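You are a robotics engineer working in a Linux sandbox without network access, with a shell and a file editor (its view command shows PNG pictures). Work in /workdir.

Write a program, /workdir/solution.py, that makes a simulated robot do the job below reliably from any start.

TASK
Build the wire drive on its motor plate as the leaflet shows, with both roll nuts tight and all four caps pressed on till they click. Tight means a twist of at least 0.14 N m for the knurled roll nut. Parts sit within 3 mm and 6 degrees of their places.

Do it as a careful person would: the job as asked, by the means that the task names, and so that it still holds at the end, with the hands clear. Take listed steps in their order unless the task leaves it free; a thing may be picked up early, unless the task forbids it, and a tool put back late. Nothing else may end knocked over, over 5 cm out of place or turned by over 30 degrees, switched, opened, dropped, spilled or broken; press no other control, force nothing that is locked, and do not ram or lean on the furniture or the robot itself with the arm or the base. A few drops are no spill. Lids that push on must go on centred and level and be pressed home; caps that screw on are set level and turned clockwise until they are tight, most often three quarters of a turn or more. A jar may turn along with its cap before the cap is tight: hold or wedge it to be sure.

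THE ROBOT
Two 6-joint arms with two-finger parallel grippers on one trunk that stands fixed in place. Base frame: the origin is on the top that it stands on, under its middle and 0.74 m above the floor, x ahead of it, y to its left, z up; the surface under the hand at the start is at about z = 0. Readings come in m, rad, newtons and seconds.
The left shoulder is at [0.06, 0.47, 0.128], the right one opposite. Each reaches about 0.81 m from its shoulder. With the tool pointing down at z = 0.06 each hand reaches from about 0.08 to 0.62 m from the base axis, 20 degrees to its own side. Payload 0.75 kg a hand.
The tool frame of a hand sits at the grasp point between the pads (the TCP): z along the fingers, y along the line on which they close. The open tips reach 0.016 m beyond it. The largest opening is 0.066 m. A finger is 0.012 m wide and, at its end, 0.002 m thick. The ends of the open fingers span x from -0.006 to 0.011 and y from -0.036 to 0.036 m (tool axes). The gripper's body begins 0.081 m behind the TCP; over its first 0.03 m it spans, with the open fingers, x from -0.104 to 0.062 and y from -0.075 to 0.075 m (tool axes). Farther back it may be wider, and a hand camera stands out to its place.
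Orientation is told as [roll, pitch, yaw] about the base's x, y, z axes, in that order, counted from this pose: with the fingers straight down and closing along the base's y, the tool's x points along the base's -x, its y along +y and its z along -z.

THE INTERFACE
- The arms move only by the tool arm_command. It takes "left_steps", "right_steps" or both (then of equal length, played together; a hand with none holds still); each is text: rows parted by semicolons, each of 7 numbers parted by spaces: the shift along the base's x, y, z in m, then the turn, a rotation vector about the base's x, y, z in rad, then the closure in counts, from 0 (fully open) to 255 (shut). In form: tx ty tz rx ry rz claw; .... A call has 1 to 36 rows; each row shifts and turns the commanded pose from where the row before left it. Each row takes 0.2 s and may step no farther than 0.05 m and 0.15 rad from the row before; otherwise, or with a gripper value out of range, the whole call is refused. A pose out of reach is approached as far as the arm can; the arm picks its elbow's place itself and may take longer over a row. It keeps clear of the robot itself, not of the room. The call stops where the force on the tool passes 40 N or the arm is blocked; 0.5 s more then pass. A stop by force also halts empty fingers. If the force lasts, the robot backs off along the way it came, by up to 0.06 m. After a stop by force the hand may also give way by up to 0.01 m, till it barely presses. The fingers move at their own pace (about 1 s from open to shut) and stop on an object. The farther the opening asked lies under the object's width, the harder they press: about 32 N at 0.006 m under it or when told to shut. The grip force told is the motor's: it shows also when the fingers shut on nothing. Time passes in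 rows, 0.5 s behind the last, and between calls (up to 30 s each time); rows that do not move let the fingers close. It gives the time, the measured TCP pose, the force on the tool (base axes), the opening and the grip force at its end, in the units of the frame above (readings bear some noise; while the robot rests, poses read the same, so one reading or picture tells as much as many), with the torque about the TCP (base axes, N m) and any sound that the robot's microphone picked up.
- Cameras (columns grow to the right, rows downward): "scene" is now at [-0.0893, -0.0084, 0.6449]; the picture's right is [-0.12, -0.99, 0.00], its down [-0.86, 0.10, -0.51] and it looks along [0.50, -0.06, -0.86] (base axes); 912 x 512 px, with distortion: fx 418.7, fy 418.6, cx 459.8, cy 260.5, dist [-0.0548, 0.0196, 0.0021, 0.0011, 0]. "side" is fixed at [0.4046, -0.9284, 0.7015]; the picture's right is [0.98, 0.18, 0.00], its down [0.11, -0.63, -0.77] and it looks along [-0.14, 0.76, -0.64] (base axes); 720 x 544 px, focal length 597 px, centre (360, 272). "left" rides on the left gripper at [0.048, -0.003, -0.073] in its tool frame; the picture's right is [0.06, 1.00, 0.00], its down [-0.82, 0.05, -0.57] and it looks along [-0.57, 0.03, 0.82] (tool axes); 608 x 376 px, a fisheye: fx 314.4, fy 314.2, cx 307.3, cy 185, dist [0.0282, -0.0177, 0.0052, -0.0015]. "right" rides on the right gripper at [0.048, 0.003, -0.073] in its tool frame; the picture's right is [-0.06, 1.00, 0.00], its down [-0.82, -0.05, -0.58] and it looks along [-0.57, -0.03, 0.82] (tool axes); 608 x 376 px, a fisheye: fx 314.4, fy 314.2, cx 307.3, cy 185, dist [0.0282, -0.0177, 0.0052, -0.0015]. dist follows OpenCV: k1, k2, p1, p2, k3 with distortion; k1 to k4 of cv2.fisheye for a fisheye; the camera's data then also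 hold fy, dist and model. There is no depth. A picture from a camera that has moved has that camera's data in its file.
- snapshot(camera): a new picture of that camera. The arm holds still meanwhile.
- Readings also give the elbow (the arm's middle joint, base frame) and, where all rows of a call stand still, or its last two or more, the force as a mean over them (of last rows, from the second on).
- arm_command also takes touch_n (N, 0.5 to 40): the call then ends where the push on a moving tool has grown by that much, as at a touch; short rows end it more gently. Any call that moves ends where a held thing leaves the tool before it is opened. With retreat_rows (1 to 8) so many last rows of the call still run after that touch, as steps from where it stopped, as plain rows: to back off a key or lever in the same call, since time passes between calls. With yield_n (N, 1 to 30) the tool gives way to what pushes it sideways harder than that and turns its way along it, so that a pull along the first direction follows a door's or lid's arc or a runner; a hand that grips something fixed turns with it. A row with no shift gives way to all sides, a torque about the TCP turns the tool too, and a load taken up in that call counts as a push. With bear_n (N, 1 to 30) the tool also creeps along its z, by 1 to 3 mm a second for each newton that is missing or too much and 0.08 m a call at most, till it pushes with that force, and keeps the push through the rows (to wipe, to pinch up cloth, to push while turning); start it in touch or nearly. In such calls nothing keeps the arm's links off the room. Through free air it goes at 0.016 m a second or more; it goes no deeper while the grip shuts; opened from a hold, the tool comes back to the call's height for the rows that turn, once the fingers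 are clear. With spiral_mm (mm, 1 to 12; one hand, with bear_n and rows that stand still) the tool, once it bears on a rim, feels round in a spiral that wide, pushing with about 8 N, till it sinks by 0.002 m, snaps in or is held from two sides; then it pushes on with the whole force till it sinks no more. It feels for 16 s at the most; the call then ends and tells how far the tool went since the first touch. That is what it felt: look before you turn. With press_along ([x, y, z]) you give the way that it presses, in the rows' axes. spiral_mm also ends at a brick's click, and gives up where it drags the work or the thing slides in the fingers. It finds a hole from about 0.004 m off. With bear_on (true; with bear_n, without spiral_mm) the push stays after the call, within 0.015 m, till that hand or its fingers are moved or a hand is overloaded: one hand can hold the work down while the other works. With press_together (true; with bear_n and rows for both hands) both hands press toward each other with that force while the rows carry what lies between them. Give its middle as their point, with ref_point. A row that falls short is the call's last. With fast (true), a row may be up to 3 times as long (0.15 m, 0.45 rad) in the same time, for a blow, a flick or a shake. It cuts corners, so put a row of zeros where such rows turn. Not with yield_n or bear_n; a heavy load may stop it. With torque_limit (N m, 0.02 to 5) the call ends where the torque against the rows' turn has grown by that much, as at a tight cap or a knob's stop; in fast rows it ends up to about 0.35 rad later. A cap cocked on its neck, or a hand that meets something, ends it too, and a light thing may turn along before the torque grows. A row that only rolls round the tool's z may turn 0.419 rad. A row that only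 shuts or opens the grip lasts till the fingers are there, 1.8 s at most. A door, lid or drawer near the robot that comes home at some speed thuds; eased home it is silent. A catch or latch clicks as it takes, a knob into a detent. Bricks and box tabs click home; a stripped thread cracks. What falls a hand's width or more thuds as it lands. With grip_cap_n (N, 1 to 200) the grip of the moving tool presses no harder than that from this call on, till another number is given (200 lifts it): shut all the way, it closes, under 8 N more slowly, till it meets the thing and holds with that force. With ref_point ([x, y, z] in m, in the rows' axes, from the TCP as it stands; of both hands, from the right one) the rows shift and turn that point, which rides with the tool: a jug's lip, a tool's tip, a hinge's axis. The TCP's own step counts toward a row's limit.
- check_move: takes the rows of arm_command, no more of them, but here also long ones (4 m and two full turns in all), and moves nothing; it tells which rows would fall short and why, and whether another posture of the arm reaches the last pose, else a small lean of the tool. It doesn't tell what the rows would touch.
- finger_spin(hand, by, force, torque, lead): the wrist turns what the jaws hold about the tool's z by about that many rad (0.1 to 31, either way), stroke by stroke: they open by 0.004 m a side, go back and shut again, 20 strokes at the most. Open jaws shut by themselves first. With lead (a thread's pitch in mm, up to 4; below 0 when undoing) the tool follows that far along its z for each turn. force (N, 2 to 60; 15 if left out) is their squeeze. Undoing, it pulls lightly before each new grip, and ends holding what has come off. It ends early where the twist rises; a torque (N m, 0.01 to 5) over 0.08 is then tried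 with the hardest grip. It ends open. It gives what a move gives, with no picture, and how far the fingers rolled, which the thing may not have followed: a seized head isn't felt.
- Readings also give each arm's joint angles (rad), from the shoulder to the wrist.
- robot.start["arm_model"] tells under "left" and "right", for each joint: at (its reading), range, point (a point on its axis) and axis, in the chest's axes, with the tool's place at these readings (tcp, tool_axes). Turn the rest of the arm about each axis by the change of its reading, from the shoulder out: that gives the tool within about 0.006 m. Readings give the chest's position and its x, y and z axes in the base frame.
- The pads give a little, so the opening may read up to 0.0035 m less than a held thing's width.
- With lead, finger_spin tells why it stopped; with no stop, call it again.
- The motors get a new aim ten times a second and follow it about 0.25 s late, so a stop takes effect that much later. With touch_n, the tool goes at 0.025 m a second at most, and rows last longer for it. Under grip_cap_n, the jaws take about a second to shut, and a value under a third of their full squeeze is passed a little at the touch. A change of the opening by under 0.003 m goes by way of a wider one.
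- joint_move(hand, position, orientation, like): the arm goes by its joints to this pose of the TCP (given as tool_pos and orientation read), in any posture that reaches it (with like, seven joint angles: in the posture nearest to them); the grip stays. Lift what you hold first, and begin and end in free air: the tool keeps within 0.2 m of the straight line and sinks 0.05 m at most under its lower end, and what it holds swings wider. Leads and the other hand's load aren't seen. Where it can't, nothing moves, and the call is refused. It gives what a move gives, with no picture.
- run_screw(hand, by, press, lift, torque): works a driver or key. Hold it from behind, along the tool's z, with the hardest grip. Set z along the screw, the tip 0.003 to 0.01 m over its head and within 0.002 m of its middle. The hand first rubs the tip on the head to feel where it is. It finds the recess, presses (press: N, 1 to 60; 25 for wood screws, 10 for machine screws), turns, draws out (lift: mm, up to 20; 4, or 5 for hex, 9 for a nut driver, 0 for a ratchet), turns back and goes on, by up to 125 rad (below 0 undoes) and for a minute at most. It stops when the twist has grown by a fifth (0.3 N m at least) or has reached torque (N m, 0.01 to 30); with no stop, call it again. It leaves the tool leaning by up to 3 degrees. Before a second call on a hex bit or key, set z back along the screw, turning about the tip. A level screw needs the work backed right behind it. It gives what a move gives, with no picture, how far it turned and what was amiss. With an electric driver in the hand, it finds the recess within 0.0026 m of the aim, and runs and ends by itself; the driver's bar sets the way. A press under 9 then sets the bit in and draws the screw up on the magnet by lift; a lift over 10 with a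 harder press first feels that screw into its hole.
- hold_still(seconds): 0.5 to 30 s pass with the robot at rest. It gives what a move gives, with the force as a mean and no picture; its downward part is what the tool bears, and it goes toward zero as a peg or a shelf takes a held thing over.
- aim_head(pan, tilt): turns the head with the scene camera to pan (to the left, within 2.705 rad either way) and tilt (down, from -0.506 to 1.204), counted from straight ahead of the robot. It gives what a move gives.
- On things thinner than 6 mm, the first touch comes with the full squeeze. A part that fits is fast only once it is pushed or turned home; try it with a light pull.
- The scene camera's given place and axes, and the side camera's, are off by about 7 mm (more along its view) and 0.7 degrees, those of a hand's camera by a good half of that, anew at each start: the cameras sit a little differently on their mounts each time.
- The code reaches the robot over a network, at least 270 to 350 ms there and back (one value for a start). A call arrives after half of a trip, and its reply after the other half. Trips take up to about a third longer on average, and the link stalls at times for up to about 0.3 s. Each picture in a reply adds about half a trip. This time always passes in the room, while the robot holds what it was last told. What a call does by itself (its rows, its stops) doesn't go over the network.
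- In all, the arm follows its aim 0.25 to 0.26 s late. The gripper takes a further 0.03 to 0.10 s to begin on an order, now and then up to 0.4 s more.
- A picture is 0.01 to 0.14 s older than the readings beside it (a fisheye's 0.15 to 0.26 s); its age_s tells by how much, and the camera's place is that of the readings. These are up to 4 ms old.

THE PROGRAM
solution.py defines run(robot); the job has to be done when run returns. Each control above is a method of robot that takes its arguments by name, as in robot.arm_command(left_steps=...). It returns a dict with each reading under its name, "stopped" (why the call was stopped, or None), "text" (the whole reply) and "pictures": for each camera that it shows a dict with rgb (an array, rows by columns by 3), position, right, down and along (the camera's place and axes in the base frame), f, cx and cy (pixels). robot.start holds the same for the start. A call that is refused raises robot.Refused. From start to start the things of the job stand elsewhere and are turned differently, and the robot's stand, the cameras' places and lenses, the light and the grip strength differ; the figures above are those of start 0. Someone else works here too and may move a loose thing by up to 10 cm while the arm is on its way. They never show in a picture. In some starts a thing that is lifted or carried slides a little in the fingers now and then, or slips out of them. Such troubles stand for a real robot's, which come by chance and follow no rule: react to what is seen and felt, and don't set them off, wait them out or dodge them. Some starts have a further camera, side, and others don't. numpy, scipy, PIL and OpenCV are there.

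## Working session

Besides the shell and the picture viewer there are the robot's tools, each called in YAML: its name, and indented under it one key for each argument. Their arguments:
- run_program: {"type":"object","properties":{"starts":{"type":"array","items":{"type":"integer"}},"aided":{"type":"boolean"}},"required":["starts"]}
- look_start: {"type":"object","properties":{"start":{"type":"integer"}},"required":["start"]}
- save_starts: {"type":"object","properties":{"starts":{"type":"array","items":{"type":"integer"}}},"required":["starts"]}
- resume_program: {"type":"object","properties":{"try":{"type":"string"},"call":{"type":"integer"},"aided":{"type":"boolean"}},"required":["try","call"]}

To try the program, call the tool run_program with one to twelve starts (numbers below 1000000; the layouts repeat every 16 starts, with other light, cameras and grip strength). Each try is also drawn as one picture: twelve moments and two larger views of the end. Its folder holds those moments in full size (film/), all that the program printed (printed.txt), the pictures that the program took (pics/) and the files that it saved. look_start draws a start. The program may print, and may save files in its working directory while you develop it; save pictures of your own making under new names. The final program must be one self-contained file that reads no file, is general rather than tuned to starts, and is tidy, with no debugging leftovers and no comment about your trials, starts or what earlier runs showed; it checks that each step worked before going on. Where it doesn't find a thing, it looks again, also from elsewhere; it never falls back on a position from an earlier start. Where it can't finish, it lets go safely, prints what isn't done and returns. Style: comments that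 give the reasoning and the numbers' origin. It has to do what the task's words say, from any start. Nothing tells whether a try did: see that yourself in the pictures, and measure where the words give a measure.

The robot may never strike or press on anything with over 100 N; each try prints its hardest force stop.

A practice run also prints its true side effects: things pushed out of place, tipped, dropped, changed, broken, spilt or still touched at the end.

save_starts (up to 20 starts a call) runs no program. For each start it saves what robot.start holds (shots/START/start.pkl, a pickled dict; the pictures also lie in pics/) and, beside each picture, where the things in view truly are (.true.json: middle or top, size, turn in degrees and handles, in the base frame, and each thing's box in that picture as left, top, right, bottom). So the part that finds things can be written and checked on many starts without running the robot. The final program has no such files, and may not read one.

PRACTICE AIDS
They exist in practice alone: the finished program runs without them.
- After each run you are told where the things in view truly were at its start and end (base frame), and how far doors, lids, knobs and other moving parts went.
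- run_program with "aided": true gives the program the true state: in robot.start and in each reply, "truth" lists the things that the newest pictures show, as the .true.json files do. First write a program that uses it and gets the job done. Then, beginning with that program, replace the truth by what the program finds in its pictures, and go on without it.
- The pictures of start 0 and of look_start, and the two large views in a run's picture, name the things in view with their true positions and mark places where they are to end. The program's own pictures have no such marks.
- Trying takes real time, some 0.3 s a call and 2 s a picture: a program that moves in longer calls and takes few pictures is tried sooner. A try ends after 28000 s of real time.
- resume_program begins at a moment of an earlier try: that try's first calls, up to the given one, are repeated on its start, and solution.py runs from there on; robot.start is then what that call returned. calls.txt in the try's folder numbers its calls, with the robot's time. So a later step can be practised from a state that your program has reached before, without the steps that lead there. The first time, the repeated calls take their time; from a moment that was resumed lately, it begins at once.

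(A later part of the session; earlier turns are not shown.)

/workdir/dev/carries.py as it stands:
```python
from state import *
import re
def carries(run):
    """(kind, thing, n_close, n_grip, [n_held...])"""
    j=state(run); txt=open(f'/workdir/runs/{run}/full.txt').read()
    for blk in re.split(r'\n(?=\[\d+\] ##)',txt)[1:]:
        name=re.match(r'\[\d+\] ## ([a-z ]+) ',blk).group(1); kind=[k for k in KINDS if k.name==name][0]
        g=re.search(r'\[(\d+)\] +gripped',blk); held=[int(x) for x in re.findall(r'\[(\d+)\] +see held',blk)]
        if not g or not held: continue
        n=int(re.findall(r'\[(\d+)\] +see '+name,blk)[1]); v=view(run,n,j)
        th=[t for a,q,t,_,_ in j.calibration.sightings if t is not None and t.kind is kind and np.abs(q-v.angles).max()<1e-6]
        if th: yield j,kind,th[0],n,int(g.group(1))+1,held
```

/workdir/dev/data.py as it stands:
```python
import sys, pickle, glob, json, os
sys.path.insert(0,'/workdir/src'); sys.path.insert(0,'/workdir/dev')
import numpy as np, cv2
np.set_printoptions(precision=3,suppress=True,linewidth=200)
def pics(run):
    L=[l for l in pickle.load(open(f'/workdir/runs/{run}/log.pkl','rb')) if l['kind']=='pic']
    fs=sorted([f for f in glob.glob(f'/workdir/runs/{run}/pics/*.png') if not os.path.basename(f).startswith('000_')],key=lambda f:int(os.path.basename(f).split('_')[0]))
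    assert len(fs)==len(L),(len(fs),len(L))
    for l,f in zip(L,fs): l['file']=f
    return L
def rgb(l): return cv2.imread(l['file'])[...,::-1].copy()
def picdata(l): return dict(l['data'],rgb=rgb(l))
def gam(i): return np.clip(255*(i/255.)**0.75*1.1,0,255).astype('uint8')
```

```bash
cd /workdir; cat src/g_bench.py; awk -F'[][]' '$2>=174 && $2<=215' runs/012_start2/full.txt | grep -v 'see ' | cut -c1-420
```

```text
from f_arm import *


# ----------------------------------------------------------------------------------------------
# What is where, and the room that the hand has
# ----------------------------------------------------------------------------------------------

def grid(*axes):
    return np.stack(np.meshgrid(*axes, indexing="ij"), -1).reshape(-1, len(axes))


# The robot's own parts on the table: the head's post, which leans backwards, and an arm's foot and turret.
POST = Shape([disc(50, 0, 25, "unknown"), disc(38, 0, 75, "unknown"),
              Solid([turned([(24, 0), (24, 1)], "unknown", x).rings[0] / MM + (0, 0, z) for x, z in ((0, 0), (-75, 400))],
                    "unknown", 12)])
FOOT = Shape([turned([(110, 0), (110, 22)], "unknown", corners=8), disc(72, 0, 80, "unknown"),
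              disc(82, 80, 250, "unknown"), block(-195, -60, -50, 50, 0, 80, "unknown", 8)])
PLATE_HULL = Shape([block(-63, 92, -113, 113, -70, 0, "unknown", 50), block(-67, 96, -123, 123, -70, -63, "unknown", 50),
                    block(-40, 84, -102, 102, 0, 22, "unknown", 50)])
LEAFLET_HULL = Shape([Solid([rectangle(-4, 255, -214, 214, 0), rectangle(122, 130, -214, 214, 272)], "unknown", 50)])

# The plate is bolted near the middle of a table of 0.8 x 1.4 m, with a wall behind (plate's frame, from head pictures).
TABLE_MIDDLE, TABLE_HALF, WALL = np.array([0.02, 0.0]), np.array([0.4, 0.7]), 0.45


class Bench:
    """The plate, the parts that are fitted on it (kind, seat) and those that lie about."""

    def __init__(self, arms):
        self.plate = self.leaflet = None
        self.fitted, self.loose = [], []
        self.robot_bodies = [(POST, np.eye(4))] + [(FOOT, pose((*arm.kinematics.shoulder[:2], 0))) for arm in arms]
        # Points on what edges alone don't cover: the card, the plate's top, the stand under it and the wall.
        self.card = grid([0], np.arange(-0.21, 0.211, 0.01), np.arange(0, 0.3, 0.01)) @ LEAFLET_LEAN.T
        self.faces = np.vstack([grid(np.linspace(-0.056, 0.086, 19), np.linspace(-0.106, 0.106, 27), [0]),
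                                grid([-0.056, 0.086], np.linspace(-0.106, 0.106, 27), np.arange(-0.06, 0, 0.01)),
                                grid(np.linspace(-0.056, 0.086, 19), [-0.106, 0.106], np.arange(-0.06, 0, 0.01)),
                                grid([WALL], np.arange(-0.8, 0.8, 0.02), np.arange(-0.06, 0.5, 0.02))])

    def to_fit(self, kind):
        return sum(other is kind for other, _ in STEPS) - sum(other is kind for other, _ in self.fitted)

    def lying(self, kind):
        return [part for part in self.loose if part.kind is kind]

    def on_table(self, points, margin):
        return np.all(np.abs(apply(inverse(self.plate.frame), points)[:, :2] - TABLE_MIDDLE) < TABLE_HALF - margin, axis=1)

    def assembly(self):
        """The plate with what is fitted, in the plate's frame."""
        return [(PLATE, np.eye(4))] + [(kind.shape, seat) for kind, seat in self.fitted]

    def bodies(self, but=None):
        return ([(shape, self.plate.frame @ at) for shape, at in self.assembly()] + [(LEAFLET, self.leaflet)]
                + [(part.kind.shape, part.frame) for part in self.loose if part is not but] + self.robot_bodies)

    def screens(self):
        """What always hides a part of the table, in rough shapes."""
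        return [(PLATE_HULL, self.plate.frame), (LEAFLET_HULL, self.leaflet)] + self.robot_bodies

    def room(self, but=None):
        return Room(np.vstack([apply(at, shape.cloud) for shape, at in self.bodies(but)]
                              + [apply(self.plate.frame, self.faces), apply(self.leaflet, self.card)]))


class Room:
    """Tells how far the hand stays from a cloud of points on everything that it must not touch."""

    AMPLE = 30 * MM

    def __init__(self, points):
        self.points, self.tree = points, cKDTree(points)

    def around(self, position, radius=0.3):
        near = np.linalg.norm(self.points[:, :2] - position[:2], axis=1) < radius
        return Room(np.vstack([self.points[near], [9.0, 9.0, 9.0]]))

    def gaps(self, tool, opening):
        """The least distance of the fingers, and of the rest of the hand; `AMPLE` at most."""
        local = (self.points - tool[:3, 3]) @ tool[:3, :3]
        local = local[(local[:, 2] < 0.016 + self.AMPLE) & (np.abs(local[:, 1]) < 0.075 + self.AMPLE)
                      & (np.abs(local[:, 0] + 0.02) < 0.085 + self.AMPLE)]
        hand = HAND.distance(local[local[:, 2] < self.AMPLE - 0.068]).min(initial=self.AMPLE)
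        local[:, 1] = np.abs(local[:, 1]) - opening / 2
        return (FINGER_HULL.distance(local).min(initial=self.AMPLE),
                min(hand, apply(tool, HAND.corners)[:, 2].min(), apply(tool, FINGER_HULL.corners[:8])[:, 2].min()))

    def gap_of(self, shape, frame):
        return min(self.AMPLE, self.tree.query(apply(frame, shape.cloud[::4]), distance_upper_bound=self.AMPLE)[0].min())
[174]    TRUE [0.305, 0.01, 0.083] [0.072, 0.094] yaw -36.0 tilt 0 off [ 6.  4. -0.]
[174] checkpoint 2
[174] ## drive gear [0.146 0.363] left cost 3.7 lean 0 final t=317 real=279 cpu=56
[178]       ~ check_move left hand would fall short: row 1, 2 (row 1: the arm would meet the robot's body; short by 0.016 m and 0.017 rad; no clear posture reaches the last pose from here; it does with the tool turned by [0.157, 0.506, 0.017] rad about the base axes)
[178] !! Setback: the left arm would come too near the robot's body
[178] ## drive gear [0.146 0.363] left cost 3.9 lean 10 final t=327 real=292 cpu=59
[183]       ~ check_move left hand would fall short: row 2 (row 2: the arm would meet the robot's body; short by 0.016 m and 0.0 rad; no clear posture reaches the last pose from here; it does with the tool turned by [0.017, 0.262, 0.052] rad about the base axes)
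[183] !! Setback: the left arm would come too near the robot's body
[183] ## drive gear [0.146 0.363] left cost 7.0 lean -20 final t=342 real=301 cpu=62
[186] joint_move refused  67, in call
[187]       ~ arm_command left hand out of reach, approached as far as the arm can: row 1 (row 1: the arm would meet the robot's body; short by 0.009 m and 0.0 rad)
[187] !! Setback: the left arm stopped: out of reach
[187] ## drive gear [0.146 0.363] left cost 7.3 lean -20 final t=357 real=308 cpu=63
[193]       ~ check_move left hand would fall short: row 1, 2 (row 1: the arm would meet the robot's body; short by 0.02 m and 0.0 rad; no clear posture reaches the last pose from here; it does with the tool turned by [0.227, 0.105, 0.087] rad about the base axes)
[193] !! Setback: the left arm would come too near the robot's body
[193] ## drive gear [0.146 0.363] left cost 7.4 lean 40 [0.125 0.15 ] t=374 real=322 cpu=66
[197]       ~ check_move every row is in reach
[204]   at grip [-1.6  2.1  2.8]
[206]   at grip [-0.7  0.4  0.2]
[207]   gripped 19.2 off [ 0.3 -0.   1.3 -1.7 16.2 -1.5] [ 3.2 -3.9  4.5]
[208]     moved in hand 1 [-0.1  0.   0.  -0.  -0.1 -0. ]
[213]     true held [5. 0. 1.] tilt 24
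```

```bash
cd /workdir; awk -F'[][]' '$2>=208 && $2<=260' runs/012_start2/full.txt | grep -v 'see plate' | cut -c1-200; grep -h -E 'moved in hand [0-9]{2,}|true held.*tilt ([3-9]|[0-9]{2})' runs/012_start*/full.txt | cut -c1-100; cd dev; python3 see.py 012_start2 196 202 208 213 full cols=2
```

```text
[208]     see held drive gear 0.69 272 
[208]     moved in hand 1 [-0.1  0.   0.  -0.  -0.1 -0. ]
[213]     see held drive gear 0.29 292 
[213]     true held [5. 0. 1.] tilt 24
[219]   lower [ 8.1  4.8  0.6 -0.6] [-0.3 -3.6 13.9]
[223] ## drive gear [0.124 0.152] left cost 0.5 lean 0 final t=421 real=360 cpu=69
[226]     see drive gear 0.60 483 [-0.   0.1  0.1  1.9  0.1  0.3]
[232]     see drive gear 0.58 425 [ 0.   0.4  0.1 -1.9 -1.7  0.7]
[234]   at grip [-0.3  0.5  0.6]
[235]   gripped 19.3 off [ 0.6  0.   0.6 -4.2 -0.2  0.3] [ 1.1 -3.2  7. ]
[236]     see held drive gear 0.52 391 
[236]     moved in hand 2 [-0.1  0.1  0.  -0.   0.  -0.3]
[241]     see held drive gear 0.64 389 
[245]     see held drive gear 0.62 389 
[245]     true held [5. 5. 2.] tilt 1
[245]   over [ 0.07  0.49 -1.96] learnt [-0.  -0.  -0.1] bias [0. 0. 0.]
[254]   lower [30.  26.5 23.  18.6 14.3 10.3  6.1  2.7 -1.7 -2.3] [ 2.7 -4.6 14.3]
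[260]     see seated drive gear 0.70 464 [-0.1  0.1 -1.   0.3 -1.8 -2.1]
[260]    TRUE [0.305, 0.09, 0.083] [0.072, 0.094] yaw 38.0 tilt 0 off [ 5.  4. -0.]
[260] checkpoint 3
[260] ## feed roll [ 0.327 -0.294] right cost 2.7 lean 0 final t=467 real=401 cpu=73
[111]     moved in hand 55 [ 1.5  0.   0.1 -0.  -0.   0.1]
[290]     moved in hand 41 [ 1.3  0.2  0.1  0.  -0.   0. ]
[345]     moved in hand 35 [-0.  -0.1 -2.2 -0.   2.8 -0. ]
[439]     moved in hand 76 [ 2.1  0.1  0.1  0.  -0.1  0. ]
[599]     moved in hand 62 [-0.3  0.1 -0.3  0.   5.6  1.4]
[602]     true held [-2. -1.  1.] tilt 6
[605]     true held [-2. -1.  1.] tilt 6
[612]     true held [-3. -1.  1.] tilt 6
[619]     true held [-1. -1.  2.] tilt 6
[626]     true held [-2. -1.  1.] tilt 6
[632]     true held [-2. -1.  2.] tilt 6
[639]     true held [-1. -0.  1.] tilt 6
[665]     moved in hand 15 [ 1.  -0.   0.   0.  -0.1  0.1]
[703]     moved in hand 10 [ 0.6  0.1  0.  -0.   0.   0.1]
[745]     moved in hand 13 [0.5 0.  0.1 0.  0.  0.1]
[775]     moved in hand 15 [ 0.5 -0.   0.1  0.   0.   0.9]
[859]     moved in hand 30 [ 1.5  0.1  0.1  0.  -0.  -0. ]
[901]     moved in hand 19 [ 0.8  0.   0.   0.  -0.   0. ]
[1102]     true held [-3. -2.  1.] tilt 3
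[1106]     moved in hand 20 [-0.1 -0.  -0.4  0.   1.9 -0.1]
[1106]     true held [-3.  0.  2.] tilt 4
[1109]     true held [-2. -0.  1.] tilt 3
[1112]     true held [-3. -1. -4.] tilt 3
[107]     moved in hand 39 [ 1.3  0.2  0.   0.  -0.1  0.3]
[213]     true held [5. 0. 1.] tilt 24
[321]     moved in hand 26 [ 1.   0.1  0.1  0.  -0.  -0. ]
[592]     moved in hand 11 [ 0.8  0.2  0.   0.  -0.   0.9]
[1001]     moved in hand 59 [ 1.4  0.   0.1 -0.  -0.   0.2]
[136]     moved in hand 93 [ 2.4  0.1  0.1  0.  -0.1  1. ]
[231]     moved in hand 139 [ 2.4 -0.   0.1  0.  -0.  -0.2]
[236]     moved in hand 346 [-0.1 -0.  -6.2 -0.1 -0.2 -0.7]
[269]     moved in hand 100 [ 1.9  0.   0.1 -0.  -0.  -0. ]
[314]     moved in hand 49 [1.5 0.  0.  0.  0.  0. ]
[505]     moved in hand 15 [ 1. -0.  0.  0. -0. -0.]
[690]     moved in hand 11 [ 0.5  0.1  0.1 -0.1  0.3 -0.2]
[770]     moved in hand 49 [ 1.6  0.   0.   0.  -0.  -0. ]
[810]     moved in hand 33 [ 1.7 -0.1  0.1 -0.  -0.  -0. ]
[848]     moved in hand 37 [ 1.2  0.   0.   0.   0.  -0. ]
[889]     moved in hand 22 [ 1.  0.  0. -0. -0.  0.]
[920]     moved in hand 34 [ 1.1 -0.   0.  -0.  -0.  -0. ]
[1021]     moved in hand 39 [-0.1 -0.1 -2.1 -0.  -3.2  0. ]
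[1054]     moved in hand 17 [-0.2  0.  -0.4 -0.1  1.7  0.3]
[1054]     true held [-7.  2.  2.] tilt 3
[1058]     true held [-8.  0.  1.] tilt 3
[1061]     true held [-7.  1.  0.] tilt 3
[129]     moved in hand 48 [ 1.4  0.1  0.   0.  -0.1  0.1]
[161]     moved in hand 14 [ 0.8 -0.1  0.  -0.  -0.1  0.1]
[200]     moved in hand 24 [ 0.9 -0.   0.  -0.  -0.1 -0.3]
[312]     moved in hand 44 [ 1.2 -0.   0.1  0.  -0.1 -0. ]
[373]     moved in hand 54 [-0.1  0.   0.4 -0.   7.3  0. ]
[373]     true held [-0. -0.  1.] tilt 8
[739]     moved in hand 29 [ 1.4 -0.   0.1 -0.   0.  -0.1]
[854]     moved in hand 23 [-1.1  0.1  0.  -0.   0.2 -0.6]
[934]     moved in hand 22 [ 1.1 -0.1  0.  -0.  -0.   0. ]
[1079]     moved in hand 10 [ 0.7 -0.1  0.  -0.  -0.  -0. ]
[1118]     moved in hand 13 [ 0.7  0.   0.  -0.  -0.   0. ]
[1150]     moved in hand 13 [0.7 0.  0.  0.  0.  0. ]
```

View /workdir/tmp/a.png

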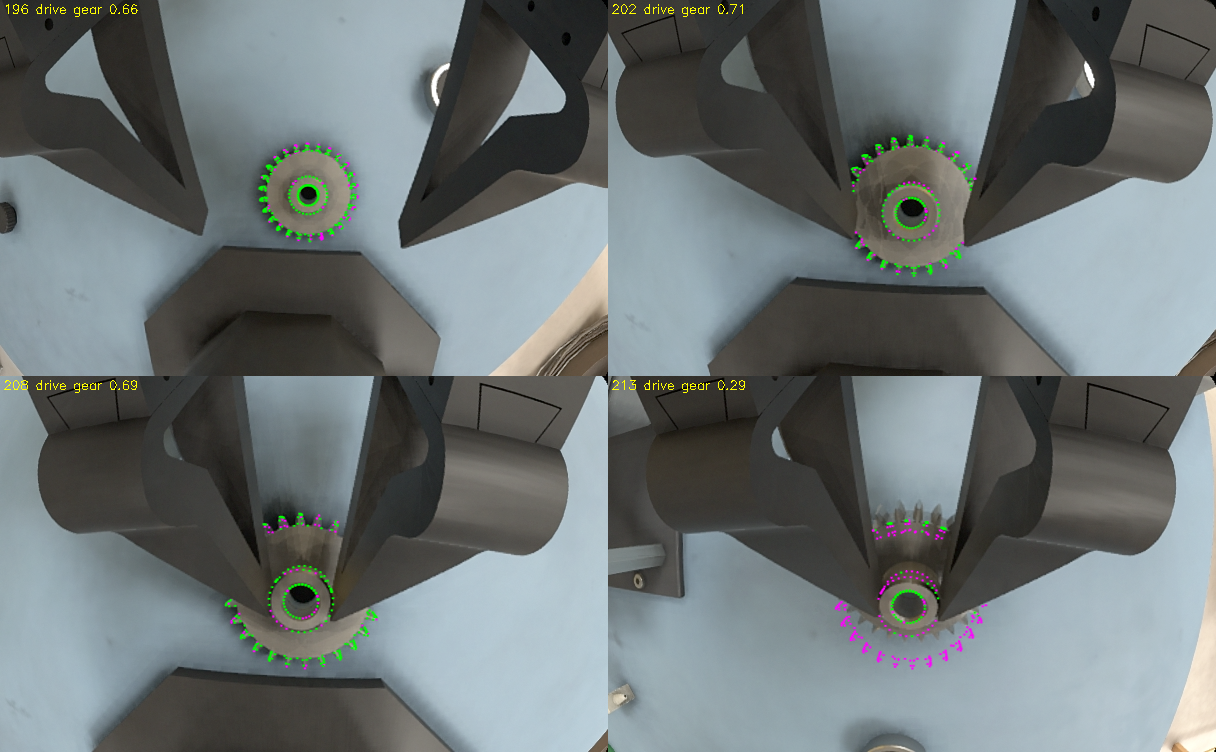

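```bash
cd /workdir; awk -F'[][]' '$2>=592 && $2<=650' runs/012_start0/full.txt | grep -v 'see ' | cut -c1-200; cat src/i_finding.py
```

```text
[599]     moved in hand 62 [-0.3  0.1 -0.3  0.   5.6  1.4]
[599]   over [-0.14 -2.76 -0.75] learnt [-0.2 -2.4 -0.3] bias [0. 0. 0.]
[602]     true held [-2. -1.  1.] tilt 6
[602]   over [0.07 0.86 1.  ] learnt [0. 0. 0.] bias [-0.1  0.3  0.3]
[605]     true held [-2. -1.  1.] tilt 6
[605]   over [-0.13 -0.2   0.09] learnt [0. 0. 0.] bias [-0.1 -0.2 -0.3]
[608]   lower [12.6  8.8  6.3  6.1] [ 1.5  2.7 15.8]
[609]   lower [6.1 6.1] [-0.3  0.2 18.7]
[612]     true held [-3. -1.  1.] tilt 6
[612]   over [-0.03 -0.15  0.31] learnt [-0.1  0.  -0. ] bias [-0.  -0.1 -0.3]
[615]   lower [13.3  9.1  6.4  5.8] [ 2.   2.1 15.6]
[616]   lower [5.8 6.1] [-1.2 -0.2 18.9]
[619]     true held [-1. -1.  2.] tilt 6
[619]   over [-0.22 -0.11 -0.52] learnt [0. 0. 0.] bias [-0.1  0.  -0.6]
[622]   lower [12.   8.8  6.3  6.1] [ 2.4  4.1 13.6]
[623]   lower [6.1 6.4] [ 0.3  1.5 18.2]
[626]     true held [-2. -1.  1.] tilt 6
[626]   over [0.4  0.39 1.19] learnt [ 0. -0. -0.] bias [ 0.1  0.1 -0.2]
[629]   lower [13.9  8.8  5.9  6.5] [ 1.1  1.7 14. ]
[632]     true held [-2. -1.  2.] tilt 6
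[632]   over [-0.13  0.13 -0.45] learnt [-0.  0. -0.] bias [-0.2 -0.2 -1.2]
[635]   lower [12.   8.3  6.1  5.8] [-0.6 -0.3 13.2]
[636]   lower [5.8 6.3] [-1.5 -0.5 19.7]
[639]     true held [-1. -0.  1.] tilt 6
[639]   over [-0.53 -0.08  0.29] learnt [ 0. -0.  0.] bias [-0.1 -0.3 -0.8]
[644]   lower [12.8  8.1  5.7  0.4 -0.7 -1.5] [ 0.8  0.4 17. ]
[650]    TRUE [0.275, -0.1, 0.085] [0.07, 0.1] yaw 90.0 tilt 0 off [-2. -1.  0.]
[650] checkpoint 9
[650] ## inlet guide [0.122 0.23 ] left cost 0.7 lean 0 final t=1037 real=852 cpu=107
from h_planning import *


# ----------------------------------------------------------------------------------------------
# Finding the plate, the leaflet and the parts
# ----------------------------------------------------------------------------------------------

def find_plate(picture):
    """Fits the plate to a picture from the head, beginning where its black sockets and its rim match best."""
    cell, half = 3 * MM, 50
    xs, ys = np.arange(-0.05, 0.7, cell), np.arange(-0.5, 0.5, cell)
    pixels = picture.project(apply(inverse(picture.told), grid(xs, ys, [PLATE_HEIGHT + 5 * MM])))
    above = cv2.remap(picture.rgb[..., 2].astype(np.float32), pixels.reshape(len(xs), len(ys), 2).astype(np.float32),
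                      None, cv2.INTER_LINEAR, borderMode=cv2.BORDER_REPLICATE)
    above = cv2.GaussianBlur(np.log(above + 15), (0, 0), 1.0)
    span = np.arange(-half, half + 1) * cell
    points, size = grid(span, span, [0.5 * MM]), (len(span), len(span))
    black = Shape(solid for solid in PLATE.solids if solid.material == MATERIAL["black"]).distance(points) < 2 * MM
    beyond_rim = Shape(PLATE.solids[:1]).distance(points - 3 * MM * UP)
    pattern, mask = np.where(black, -2.0, 0.5 * (beyond_rim > 0)), beyond_rim < 12 * MM
    guesses = []
    for yaw in range(-180, 180, 4):
        turn = cv2.getRotationMatrix2D((half, half), yaw, 1)
        template, weight = (cv2.warpAffine(layer.reshape(size).astype(np.float32), turn, size) for layer in (pattern, mask))
        scores = np.nan_to_num(cv2.matchTemplate(above, template, cv2.TM_CCOEFF_NORMED, mask=weight), posinf=0)
        i, j = np.unravel_index(np.where(scores < 1, scores, 0).argmax(), scores.shape)
        guesses.append((scores[i, j], pose((xs[i + half], ys[j + half], PLATE_HEIGHT), rot_z(yaw * DEG))))
    return max((fit_edges(picture, [(PLATE, np.eye(4))], inverse(picture.told) @ guess,
                          sure(0.02, 0.02, 0.007, 0.012, 0.012, 0.1), search=6)
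                for _, guess in sorted(guesses, key=lambda guess: -guess[0])[:5]), key=lambda fit: fit.score)


def find_leaflet(picture, camera, plate):
    """The leaflet's pose: it stands some 0.2 m behind the plate, more or less to one side."""
    fits = [fit_edges(picture, [(LEAFLET, np.eye(4))], inverse(camera) @ plate @ pose((0.2, y, -PLATE_HEIGHT)),
                      sure(0.03, 0.03, 0.001, 0.003, 0.003, 0.04), search=16, widths=(5, 2.5, 1.2))
            for y in np.arange(-0.2, 0.21, 0.04)]
    best = max(fits, key=lambda fit: fit.score)
    log("leaflet", round(best.score, 2), np.round((inverse(plate) @ camera @ best.frame)[:3, 3], 3))  # dev
    return camera @ best.frame


class View:
    """A hand camera's picture with the arm's readings at that time."""

    def __init__(self, arm):
        self.arm, self.angles, self.width = arm, arm.angles, arm.width
        self.picture = Picture(arm.robot.snapshot(camera=arm.side)["pictures"][arm.side])

    @property
    def camera(self):
        return self.arm.tool_at(self.angles) @ self.arm.mount

    def fingers(self, shapes=(FINGER, FINGER_ROOT)):
        return [(shape, inverse(self.arm.mount) @ at) for at in finger_poses(self.width) for shape in shapes]

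    def seen(self, bodies):
        to_camera = inverse(self.camera)
        return [(shape, to_camera @ at) for shape, at in bodies]

    def expect(self, frame, *sigmas):
        """A pose in the camera's axes, and the information about it: its own doubt joins the calibration's."""
        slopes, expected = Calibration.slopes(self.arm, self.angles, frame)
        return expected, np.linalg.inv(2 * slopes @ self.arm.doubt @ slopes.T + np.diag(np.square(sigmas)))


def find_fingers(view):
    """The tool's pose in its camera. From a wrong distance, the edges of the fingers' windows attract the fit."""
    fingers, told = [(FINGER, at) for at in finger_poses(view.width)], inverse(view.arm.told_mount)
    prior, fits = sure(0.004, 0.004, 0.004, 0.006, 0.006, 0.006), []
    for depth in np.arange(-12, 13, 3) * MM:
        fit = Fit(shifted(told, depth * UP))
        for search, widths in ((40, (8, 5, 3)), (0, (3, 1.2))):
            fit = fit_edges(view.picture, fingers, fit.frame, prior, [(FINGER_ROOT, fit.frame @ at) for _, at in fingers],
                            search=search, creases=0, centre=told, widths=widths)
        fits.append(fit)
    return max(fits, key=lambda fit: fit.score)


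def bare_table(arm, tool, width, bench, step):
    """For every `step`-th pixel of a hand's camera, whether it should show the table."""
    camera = tool @ arm.mount
    rows, columns = (np.arange(step / 2 - 0.5, size, step) for size in (arm.lens.height, arm.lens.width))
    rays = arm.lens.rays(grid(rows, columns)[:, ::-1])
    screens = bench.screens() + [(shape, tool @ at) for at in finger_poses(width) for shape in (FINGER, FINGER_ROOT)]
    hidden_beyond = cast([(shape, inverse(camera) @ at) for shape, at in screens], rays)[0]
    distance = camera[2, 3] / np.maximum(-rays @ camera[2, :3], 1e-6)
    bare = (distance < np.minimum(hidden_beyond, 3 * camera[2, 3])) & bench.on_table(apply(camera, rays * distance[:, None]), 0.01)
    return bare.reshape(len(rows), len(columns)).astype(np.uint8)


class Lookouts:
    """Poses from which the hands overlook the table, with the patches of it that each one shows well."""

    def __init__(self, arms, bench):
        patches = grid(np.arange(-0.08, 0.68, 0.015), np.arange(-0.66, 0.661, 0.015), [5 * MM])
        within_reach = np.min([np.linalg.norm((patches - arm.kinematics.shoulder)[:, :2], axis=1) for arm in arms], axis=0) < 0.66
        self.patches, self.poses, shown = patches[within_reach & bench.on_table(patches, 0.02)], [], []
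        room = bench.room()
        for arm in arms:
            for waist, radius, yaw in grid(np.arange(-40, 111, 15) * DEG, [0.22, 0.3, 0.38, 0.46, 0.54],
                                           np.array([0, -60, 60, -120, 120]) * DEG):
                heading = rot_z(-waist * np.sign(arm.kinematics.shoulder[1]))
                for height in (0.14, 0.19):
                    tool = pose(arm.kinematics.shoulder * (1, 1, 0) + heading @ (radius, 0, height),
                                heading @ rot_z(yaw) @ FINGERS_DOWN)
                    if arm.angles_for(tool, 0.2) is not None and min(room.gaps(shifted(tool, -0.02 * UP), arm.OPEN)) > 0.028:
                        self.poses.append((arm, tool))
                        shown.append(self.shown_from(arm, tool, bench))
                        break
        self.shown = np.array(shown)

    def shown_from(self, arm, tool, bench):
        """A patch counts as shown when it is near, seen steeply, and has 18 mm of open table around it."""
        step, camera = 8, tool @ arm.mount
        margins = cv2.distanceTransform(np.pad(bare_table(arm, tool, arm.OPEN, bench, step), 1), cv2.DIST_L2, 3) * step
        points = apply(inverse(camera), self.patches)
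        distance = np.linalg.norm(points, axis=1)
        pixels = (arm.lens.project(points) / step + 0.5).astype(np.float32)
        margin = cv2.remap(margins, pixels[None], None, cv2.INTER_LINEAR)[0] - step / 2
        return (margin * distance / arm.lens.focal[0] > 18 * MM) & (distance < 1.5 * camera[2, 3]) & (distance < 0.34)


def ball(radius):
    return cv2.getStructuringElement(cv2.MORPH_ELLIPSE, (2 * radius + 1, 2 * radius + 1))


def ramp(values, low, high):
    return np.clip((values - low) / (high - low), 0, 1)


class Scan:
    """The blobs that a view shows on the bare table, and what they are."""

    # Hue and its spread in degrees, and the saturation that is left under the palest light.
    PAINTS = {"red": (3, 15, 0.3), "orange": (22, 16, 0.4), "yellow": (48, 17, 0.4), "brass": (50, 24, 0.25), "green": (135, 35, 0.3)}

    def __init__(self, view, bench):
        self.view, self.camera, picture = view, view.camera, view.picture
        self.others = view.fingers() + view.seen(bench.screens())
        coarse = bare_table(view.arm, view.arm.tool_at(view.angles), view.width, bench, 4)
        self.bare = cv2.erode(cv2.resize(coarse, (picture.width, picture.height), interpolation=cv2.INTER_NEAREST), ball(6))

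        # Any part has edges of over 12 levels per pixel; scuffs and soft shadows stay under half of that.
        sharp = (np.sqrt(sum(np.square(slope).sum(axis=2) for slope in gradients(picture))) > 12).view(np.uint8)
        image = cv2.GaussianBlur(picture.rgb.astype(np.float32) / 255, (0, 0), 0.7)
        open_table = (self.bare > cv2.dilate(sharp, ball(12))).astype(np.float32) + 1e-4
        table = cv2.blur(image * open_table[..., None], (121, 121)) / cv2.blur(open_table, (121, 121))[..., None]
        relative = np.log((image + 0.04) / (table + 0.04))
        brightness, bluer = np.exp(relative.mean(axis=2)), relative[..., 2] - relative[..., 0]
        # Bare steel may be as bright as the table, but it is less blue. So are deep shadows, which must not count.
        tinted = np.abs(bluer) > 0.15 + 0.3 * np.maximum(1 - brightness, 0)
        marks = cv2.morphologyEx((sharp | tinted) * self.bare, cv2.MORPH_CLOSE, ball(3))
        filled = cv2.drawContours(marks, cv2.findContours(marks, cv2.RETR_EXTERNAL, cv2.CHAIN_APPROX_SIMPLE)[0], -1, 1, -1)
        count, self.labels, self.boxes, middles = cv2.connectedComponentsWithStats(
            cv2.dilate(cv2.erode(filled, ball(3)), ball(2)))
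        rays = picture.rays(np.nan_to_num(middles)) @ self.camera[:3, :3].T
        distances = (8 * MM - self.camera[2, 3]) / rays[:, 2]
        self.places = self.camera[:3, 3] + rays * distances[:, None]
        self.sizes = np.sqrt(self.boxes[:, 4]) * distances / picture.focal[0]
        self.blobs = [blob for blob in range(1, count) if 11 * MM < self.sizes[blob] < 0.1 and distances[blob] < 0.45]
        self.cut = set(np.unique(self.labels[cv2.erode(self.bare, ball(3), borderValue=0) == 0]))

        # How well each pixel goes with each material, from 0 to 1.
        hue, saturation, _ = cv2.split(cv2.cvtColor(image, cv2.COLOR_RGB2HSV))
        self.looks = {name: ramp(saturation, least / 2, least) * ramp(np.abs(wrap(hue - middle, 360)), 1.3 * spread, 0.7 * spread)
                      for name, (middle, spread, least) in self.PAINTS.items()}
        self.looks["blue"] = ramp(bluer, 0.1, 0.25)
        plain = 1 - np.max([self.looks["blue"]] + [self.looks[name] * ramp(saturation, 0.3, 0.6) for name in self.PAINTS], axis=0)
        self.looks.update(black=plain * ramp(brightness, 0.9, 0.6), white=plain * ramp(brightness, 0.3, 0.6),
                          **dict.fromkeys(("steel", "base", "hole"), plain))

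    def sketch(self, kind, frame):
        """A small picture of a part's materials (255 for none) and the pixel of its first corner."""
        corners = self.view.picture.project(apply(inverse(self.camera) @ frame, kind.shape.corners))
        origin = np.floor(corners.min(axis=0)).astype(int)
        sketch = np.full(np.ceil(corners.max(axis=0) - origin).astype(int)[::-1] + 1, 255, np.uint8)
        ends = np.cumsum([len(solid.corners) for solid in kind.shape.solids])
        for solid, points in zip(kind.shape.solids, np.split(np.rint(corners - origin).astype(np.int32), ends)):
            cv2.fillConvexPoly(sketch, cv2.convexHull(points), solid.material)
        return sketch, origin

    def under(self, part):
        """The share of a part that is in plain view, and the blob that covers it there (0 for none)."""
        if np.linalg.norm(part.frame[:3, 3] - self.camera[:3, 3]) > 0.6:
            return 0.0, 0
        sketch, origin = self.sketch(part.kind, part.frame)
        bare, labels = (cv2.warpAffine(layer.astype(np.uint8), np.c_[np.eye(2), -origin], sketch.shape[::-1])[sketch < 255]
                        for layer in (self.bare, self.labels))
        counts = np.bincount(labels[bare > 0], minlength=1).astype(float)
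        counts[0] /= 5
        return bare.mean(), counts.argmax()

    def likeness(self, blob, kind, frame, reach):
        """How well a part covers a blob with its own colours (1 at best), and its pose after the best shift."""
        sketch, origin = self.sketch(kind, frame)
        move = np.c_[np.eye(2), reach - origin]
        size = tuple(np.add(sketch.shape[::-1], 2 * reach).tolist())
        inside, bare = (cv2.warpAffine(layer.view(np.uint8), move, size).astype(np.float32)
                        for layer in (self.labels == blob, self.bare))
        scores = sum(cv2.matchTemplate(inside * (1 + cv2.warpAffine(self.looks[MATERIALS[material]], move, size)) - bare,
                                       (sketch == material).astype(np.float32), cv2.TM_CCORR)
                     for material in np.unique(sketch) if material < 255)
        shift = np.array(np.unravel_index(scores.argmax(), scores.shape)[::-1]) - reach
        middle, picture = apply(frame, kind.shape.centre), self.view.picture
        ray = self.camera[:3, :3] @ picture.rays(picture.project(apply(inverse(self.camera), middle)) + shift)
        place = self.camera[:3, 3] + ray * (middle[2] - self.camera[2, 3]) / ray[2]
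        return float(scores.max() / max(self.boxes[blob, 4], np.sum(sketch < 255))), shifted(frame, place - middle)

    def weigh(self, blob, part):
        """How well a part explains a blob by both its edges and its colours, and the fit of those edges."""
        kind = part.kind
        expected, prior = self.view.expect(part.frame, 0.004, 0.004, 0.002, 0.01, 0.01, 0.15 if kind.period else 0.001)
        fit = fit_edges(self.view.picture, [(kind.shape, np.eye(4))], expected, prior, self.others, search=6, widths=(3, 2, 1.2))
        toothed = 1.3 if kind in (PINION, GEAR) else 1.0       # many of the teeth's edges are too fine to be seen
        return toothed * fit.score * self.likeness(blob, kind, self.camera @ fit.frame, 0)[0], fit

    def identify(self, blob, kinds):
        """The part that explains a blob best, and its fit."""
        guesses = []
        for kind in kinds:
            for yaw in np.arange(0, kind.period or 0.01, min(kind.period / 3, 15 * DEG) or 1):
                frame = pose(self.places[blob] * (1, 1, 0), rot_z(yaw)) @ pose(-kind.shape.centre * (1, 1, 0))
                score, frame = self.likeness(blob, kind, frame, 4 + self.boxes[blob, 2:4].max() // 3)
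                guesses.append(Thing(kind, frame, score))
        fits = {}
        for guess in sorted(guesses, key=lambda guess: -guess.score):
            if sum(other.kind is guess.kind for other in fits) < 3 and len(fits) < 7:
                guess.score, fits[guess] = self.weigh(blob, guess)
        best = max(fits, key=lambda guess: guess.score)
        best.move_to(self.camera @ fits[best].frame)
        return best, fits[best]
```

```bash
cd /workdir/dev; awk -F'[][]' '$2>=575 && $2<=615' ../runs/012_start0/full.txt | grep -E 'see held|##|gripped|moved' | cut -c1-200; cat t_held2.py; cat ../src/c_edges.py | sed -n 60,190p
```

```text
[577] ## middle guide [ 0.08 -0.16] right cost 1.1 lean 0 final t=951 real=778 cpu=100
[589]   gripped 10.7 off [-0.1  0.2 -0.2 -3.2  4.2  4. ] [-0.1 -0.5  4.2]
[590]     see held middle guide 0.69 101 
[590]     moved in hand 0 [-0.1  0.  -0.  -0.  -0.   0.4]
[595]     see held middle guide 0.76 101 
[599]     see held middle guide 0.77 104 
[599]     moved in hand 62 [-0.3  0.1 -0.3  0.   5.6  1.4]
[602]     see held middle guide 0.71 101 
[605]     see held middle guide 0.71 101 
[612]     see held middle guide 0.70 101 
from carries import *
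import builtins
ims=[]
for run,gs in (('011_start3',(309,1156)),('011_start4',(350,))):
  for j,kind,th,n,g,held in carries(run):
    if g not in gs: continue
    v=view(run,g,j); H=inverse(v.arm.tool_at(v.angles))@th.frame; H[1,3]-=apply(H,kind.grips[0].point)[1]
    L=Load(v.arm,kind,kind.grips[0],H)
    def show(tag,v,fit):
        gap=step_between(L.seen,fit.frame)
        ims.append(label(label(crop(v,apply(v.camera@fit.frame,kind.shape.centre),0.027,400,fit),'%d %.2f chi %.0f'%(v.n,fit.score,gap@fit.tempered(kind.size)@gap)),str((gap*1000).round(1)),26))
    builtins.show=show
    L.settle(v,[])
    for h in held[:3]: L.watch(view(run,h,j),[])
plot.grid(ims,4,'/workdir/tmp/a.png')

    def __init__(self, picture, bodies, frame, others=(), creases=0.4):
        self.picture = picture
        rows = np.vstack([np.c_[apply(at, shape.edges[:, :3]),
                                (shape.edges[:, 3:12].reshape(-1, 3) @ at[:3, :3].T).reshape(-1, 9),
                                shape.edges[:, 12], np.full(len(shape.edges), b), shape.edge_solid]
                          for b, (shape, at) in enumerate(bodies)])
        view = inverse(frame)[:3, 3] - rows[:, :3]
        first, second = np.sum(rows[:, 6:9] * view, axis=1) > 0, np.sum(rows[:, 9:12] * view, axis=1) > 0
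        rows = rows[np.where(rows[:, 12] > 0, first != second, first | second)]
        points = apply(frame, rows[:, :3])
        pixels = picture.project(points)
        inside = np.all((pixels > 4) & (pixels < (picture.width - 5, picture.height - 5)), axis=1)
        rows, points, pixels = rows[inside], points[inside], pixels[inside]
        tangent = unit(picture.project(points + rows[:, 3:6] @ frame[:3, :3].T * 1e-5) - pixels)
        normal = np.c_[-tangent[:, 1], tangent[:, 0]]

        # A ray to either side of each sample tells whether it is in view and what it parts.
        scene = [(shape, frame @ at) for shape, at in bodies] + list(others)
        rays = picture.rays(np.vstack([pixels - 1.2 * normal, pixels + 1.2 * normal])) if len(rows) else points
        depth, body, solid, material, face = (np.stack(np.split(value, 2)) for value in cast(scene, rays))
        distance = np.linalg.norm(points, axis=1)
        own = (body == rows[:, 13]) & (solid == rows[:, 14])
        slack = 0.0015 + 4 * distance / picture.focal[0]
        visible = own.any(axis=0) & np.all(own | (depth > distance - slack), axis=0)
        visible &= np.all(material != MATERIAL["unknown"], axis=0)
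        folded = (np.sum(face[0] * face[1], axis=1) < 0.8) | (depth.max(axis=0) > distance + 2 * slack)
        weight = np.where(material[0] != material[1], 1.0, creases * folded) * visible
        keep = weight > 0
        self.points, self.pixels, self.normal, self.weight = rows[keep, :3], pixels[keep], normal[keep], weight[keep]
        self.material = material[:, keep]
        self.body = rows[keep, 13].astype(int)
        self.contrast = CONTRAST[self.material[0], self.material[1]]

    def shift_scores(self, reach, samples=160):
        """The mean edge response for every shift of the whole outline by up to `reach` pixels."""
        size = 2 * reach + 1
        total = np.zeros((size, size), np.float32)
        chosen = np.unique(np.linspace(0, len(self.points) - 1, samples).astype(int)) if len(self.points) else []
        slopes = gradients(self.picture)
        for i in chosen:
            column, row = np.rint(self.pixels[i]).astype(int) - reach
            top, left = max(row, 0), max(column, 0)
            windows = [slope[top:row + size, left:column + size] for slope in slopes]
            response = saturate(edge_strength(*windows, self.normal[i].astype(np.float32), self.contrast[i])[1])
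            total[top - row:top - row + response.shape[0], left - column:left - column + response.shape[1]] += (
                self.weight[i] * response)
        return cv2.GaussianBlur(total, (0, 0), 1.0) / max(self.weight[chosen].sum(), 1.0)

    def candidates(self, reach):
        """Offsets along each normal at which the picture has an edge, and how clear each one is."""
        offsets = np.arange(-reach, reach + 0.01, 0.5)
        grid = (self.pixels[:, None] + offsets[None, :, None] * self.normal[:, None]).astype(np.float32)
        samples = [cv2.remap(slope, grid, None, cv2.INTER_CUBIC) for slope in gradients(self.picture)]
        size, strength = edge_strength(*samples, self.normal[:, None], self.contrast[:, None])
        before, middle, after = size[:, :-4], size[:, 2:-2], size[:, 4:]
        peak = (middle >= size[:, 1:-3]) & (middle > size[:, 3:-1])
        fine = 0.5 * (after - before) / np.maximum(2 * middle - before - after, 1e-3)
        return offsets[2:-2] + np.clip(fine, -0.5, 0.5), saturate(strength[:, 2:-2]) * peak


class Fit:
    """A fitted pose, the information matrix of its step (own axes), and the share of edges that were found."""

    def __init__(self, frame, information=np.zeros((6, 6)), score=0.0, count=0):
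        self.frame, self.information, self.score, self.count = frame, information, score, count

    def tempered(self, size, doubt=0.0):
        """The information that is left after the errors that all samples share: 0.2 mm of blur and of misshaping."""
        ray = inverse(self.frame)[:3, 3]
        shared = np.zeros((6, 6))
        shared[:3, :3] = np.outer(ray, ray) * (0.2 * MM / size) ** 2 + np.eye(3) * (0.15 * MM) ** 2
        shared[3:, 3:] = np.eye(3) * (0.2 * MM / size) ** 2
        return np.linalg.solve(np.eye(6) + self.information @ (shared + doubt), self.information)


def pixel_slopes(picture, frame, points):
    """Pixels of points and their derivatives by a step of the frame."""
    seen = apply(frame, points)
    pixels = picture.project(seen)
    by_shift = np.stack([(picture.project(seen + frame[:3, k] * 1e-5) - pixels) / 1e-5 for k in range(3)], axis=2)
    return pixels, np.concatenate([by_shift, np.cross(points[:, None], by_shift)], axis=2)


def sure(*sigmas, about=np.eye(4)):
    """The information about a frame's step, from the standard deviations of the step of `about`, which it carries."""
    back = about[:3, :3].T
    carried = np.block([[back, back @ np.cross(about[:3, 3], np.eye(3))], [np.zeros((3, 3)), back]])
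    return carried.T @ np.diag(1.0 / np.square(sigmas)) @ carried


def fit_edges(picture, bodies, frame, prior, others=(), search=0, creases=0.4, centre=None, widths=(3.0, 1.2)):
    """Moves `frame` (in the camera's axes) till the bodies' edges lie on the picture's.

    `prior` is the information about the pose `centre` (the start, if left out); `search` is how many pixels
    the whole outline is first slid about; `widths` are the pixel distances within which edges attract.
    """
    centre = frame if centre is None else centre
    noise = 1.2                                # px; neighbouring samples share their errors
    if search:
        outline = Outline(picture, bodies, frame, others, creases)
        if len(outline.points) < 8:
            return Fit(frame)
        scores = outline.shift_scores(search)
        shift = np.array(np.unravel_index(scores.argmax(), scores.shape)[::-1]) - search
        for _ in range(2):
            pixels, slopes = pixel_slopes(picture, frame, outline.points)
            slopes = slopes.reshape(-1, 6)
            frame = nudged(frame, np.linalg.solve(slopes.T @ slopes / len(pixels) * 4 + prior,
                                                  slopes.T @ (outline.pixels + shift - pixels).ravel() / len(pixels) * 4))
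    result = Fit(frame)
    for width in widths:
        outline = Outline(picture, bodies, frame, others, creases)
        if len(outline.points) < 8:
            return Fit(frame)
        places, clearness = outline.candidates(math.ceil(2.5 * width) + 1)
        every = np.arange(len(places))
        for sigma in width * np.array([1.0, 0.85, 0.7, 0.6, 0.5, 0.5]):
            pixels, slopes = pixel_slopes(picture, frame, outline.points)
            gaps = places - np.sum((pixels - outline.pixels) * outline.normal, axis=1)[:, None]
            pull = clearness * np.exp(-0.5 * (gaps / sigma) ** 2)
            best = pull.argmax(axis=1)
            gap, weight = gaps[every, best], pull[every, best] * outline.weight / noise ** 2
            across = np.einsum("nk,nkj->nj", outline.normal, slopes)
            information = across.T @ (across * weight[:, None])
            frame = nudged(frame, np.linalg.solve(information + prior,
                                                  across.T @ (weight * gap) + prior @ step_between(frame, centre)))
        found = np.minimum(clearness[every, best] * 2.0, 1.0) * np.exp(-0.5 * gap ** 2)
        result = Fit(frame, information, float(found @ outline.weight / outline.weight.sum()), len(found))
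        result.outline, result.gap, result.found, result.weight = outline, gap, found, weight  # dev
    return result
```

```bash
cd /workdir/dev; python3 see.py 012_start0 590 595 599 602 k=3 cols=2
```

```text
(no output)
```

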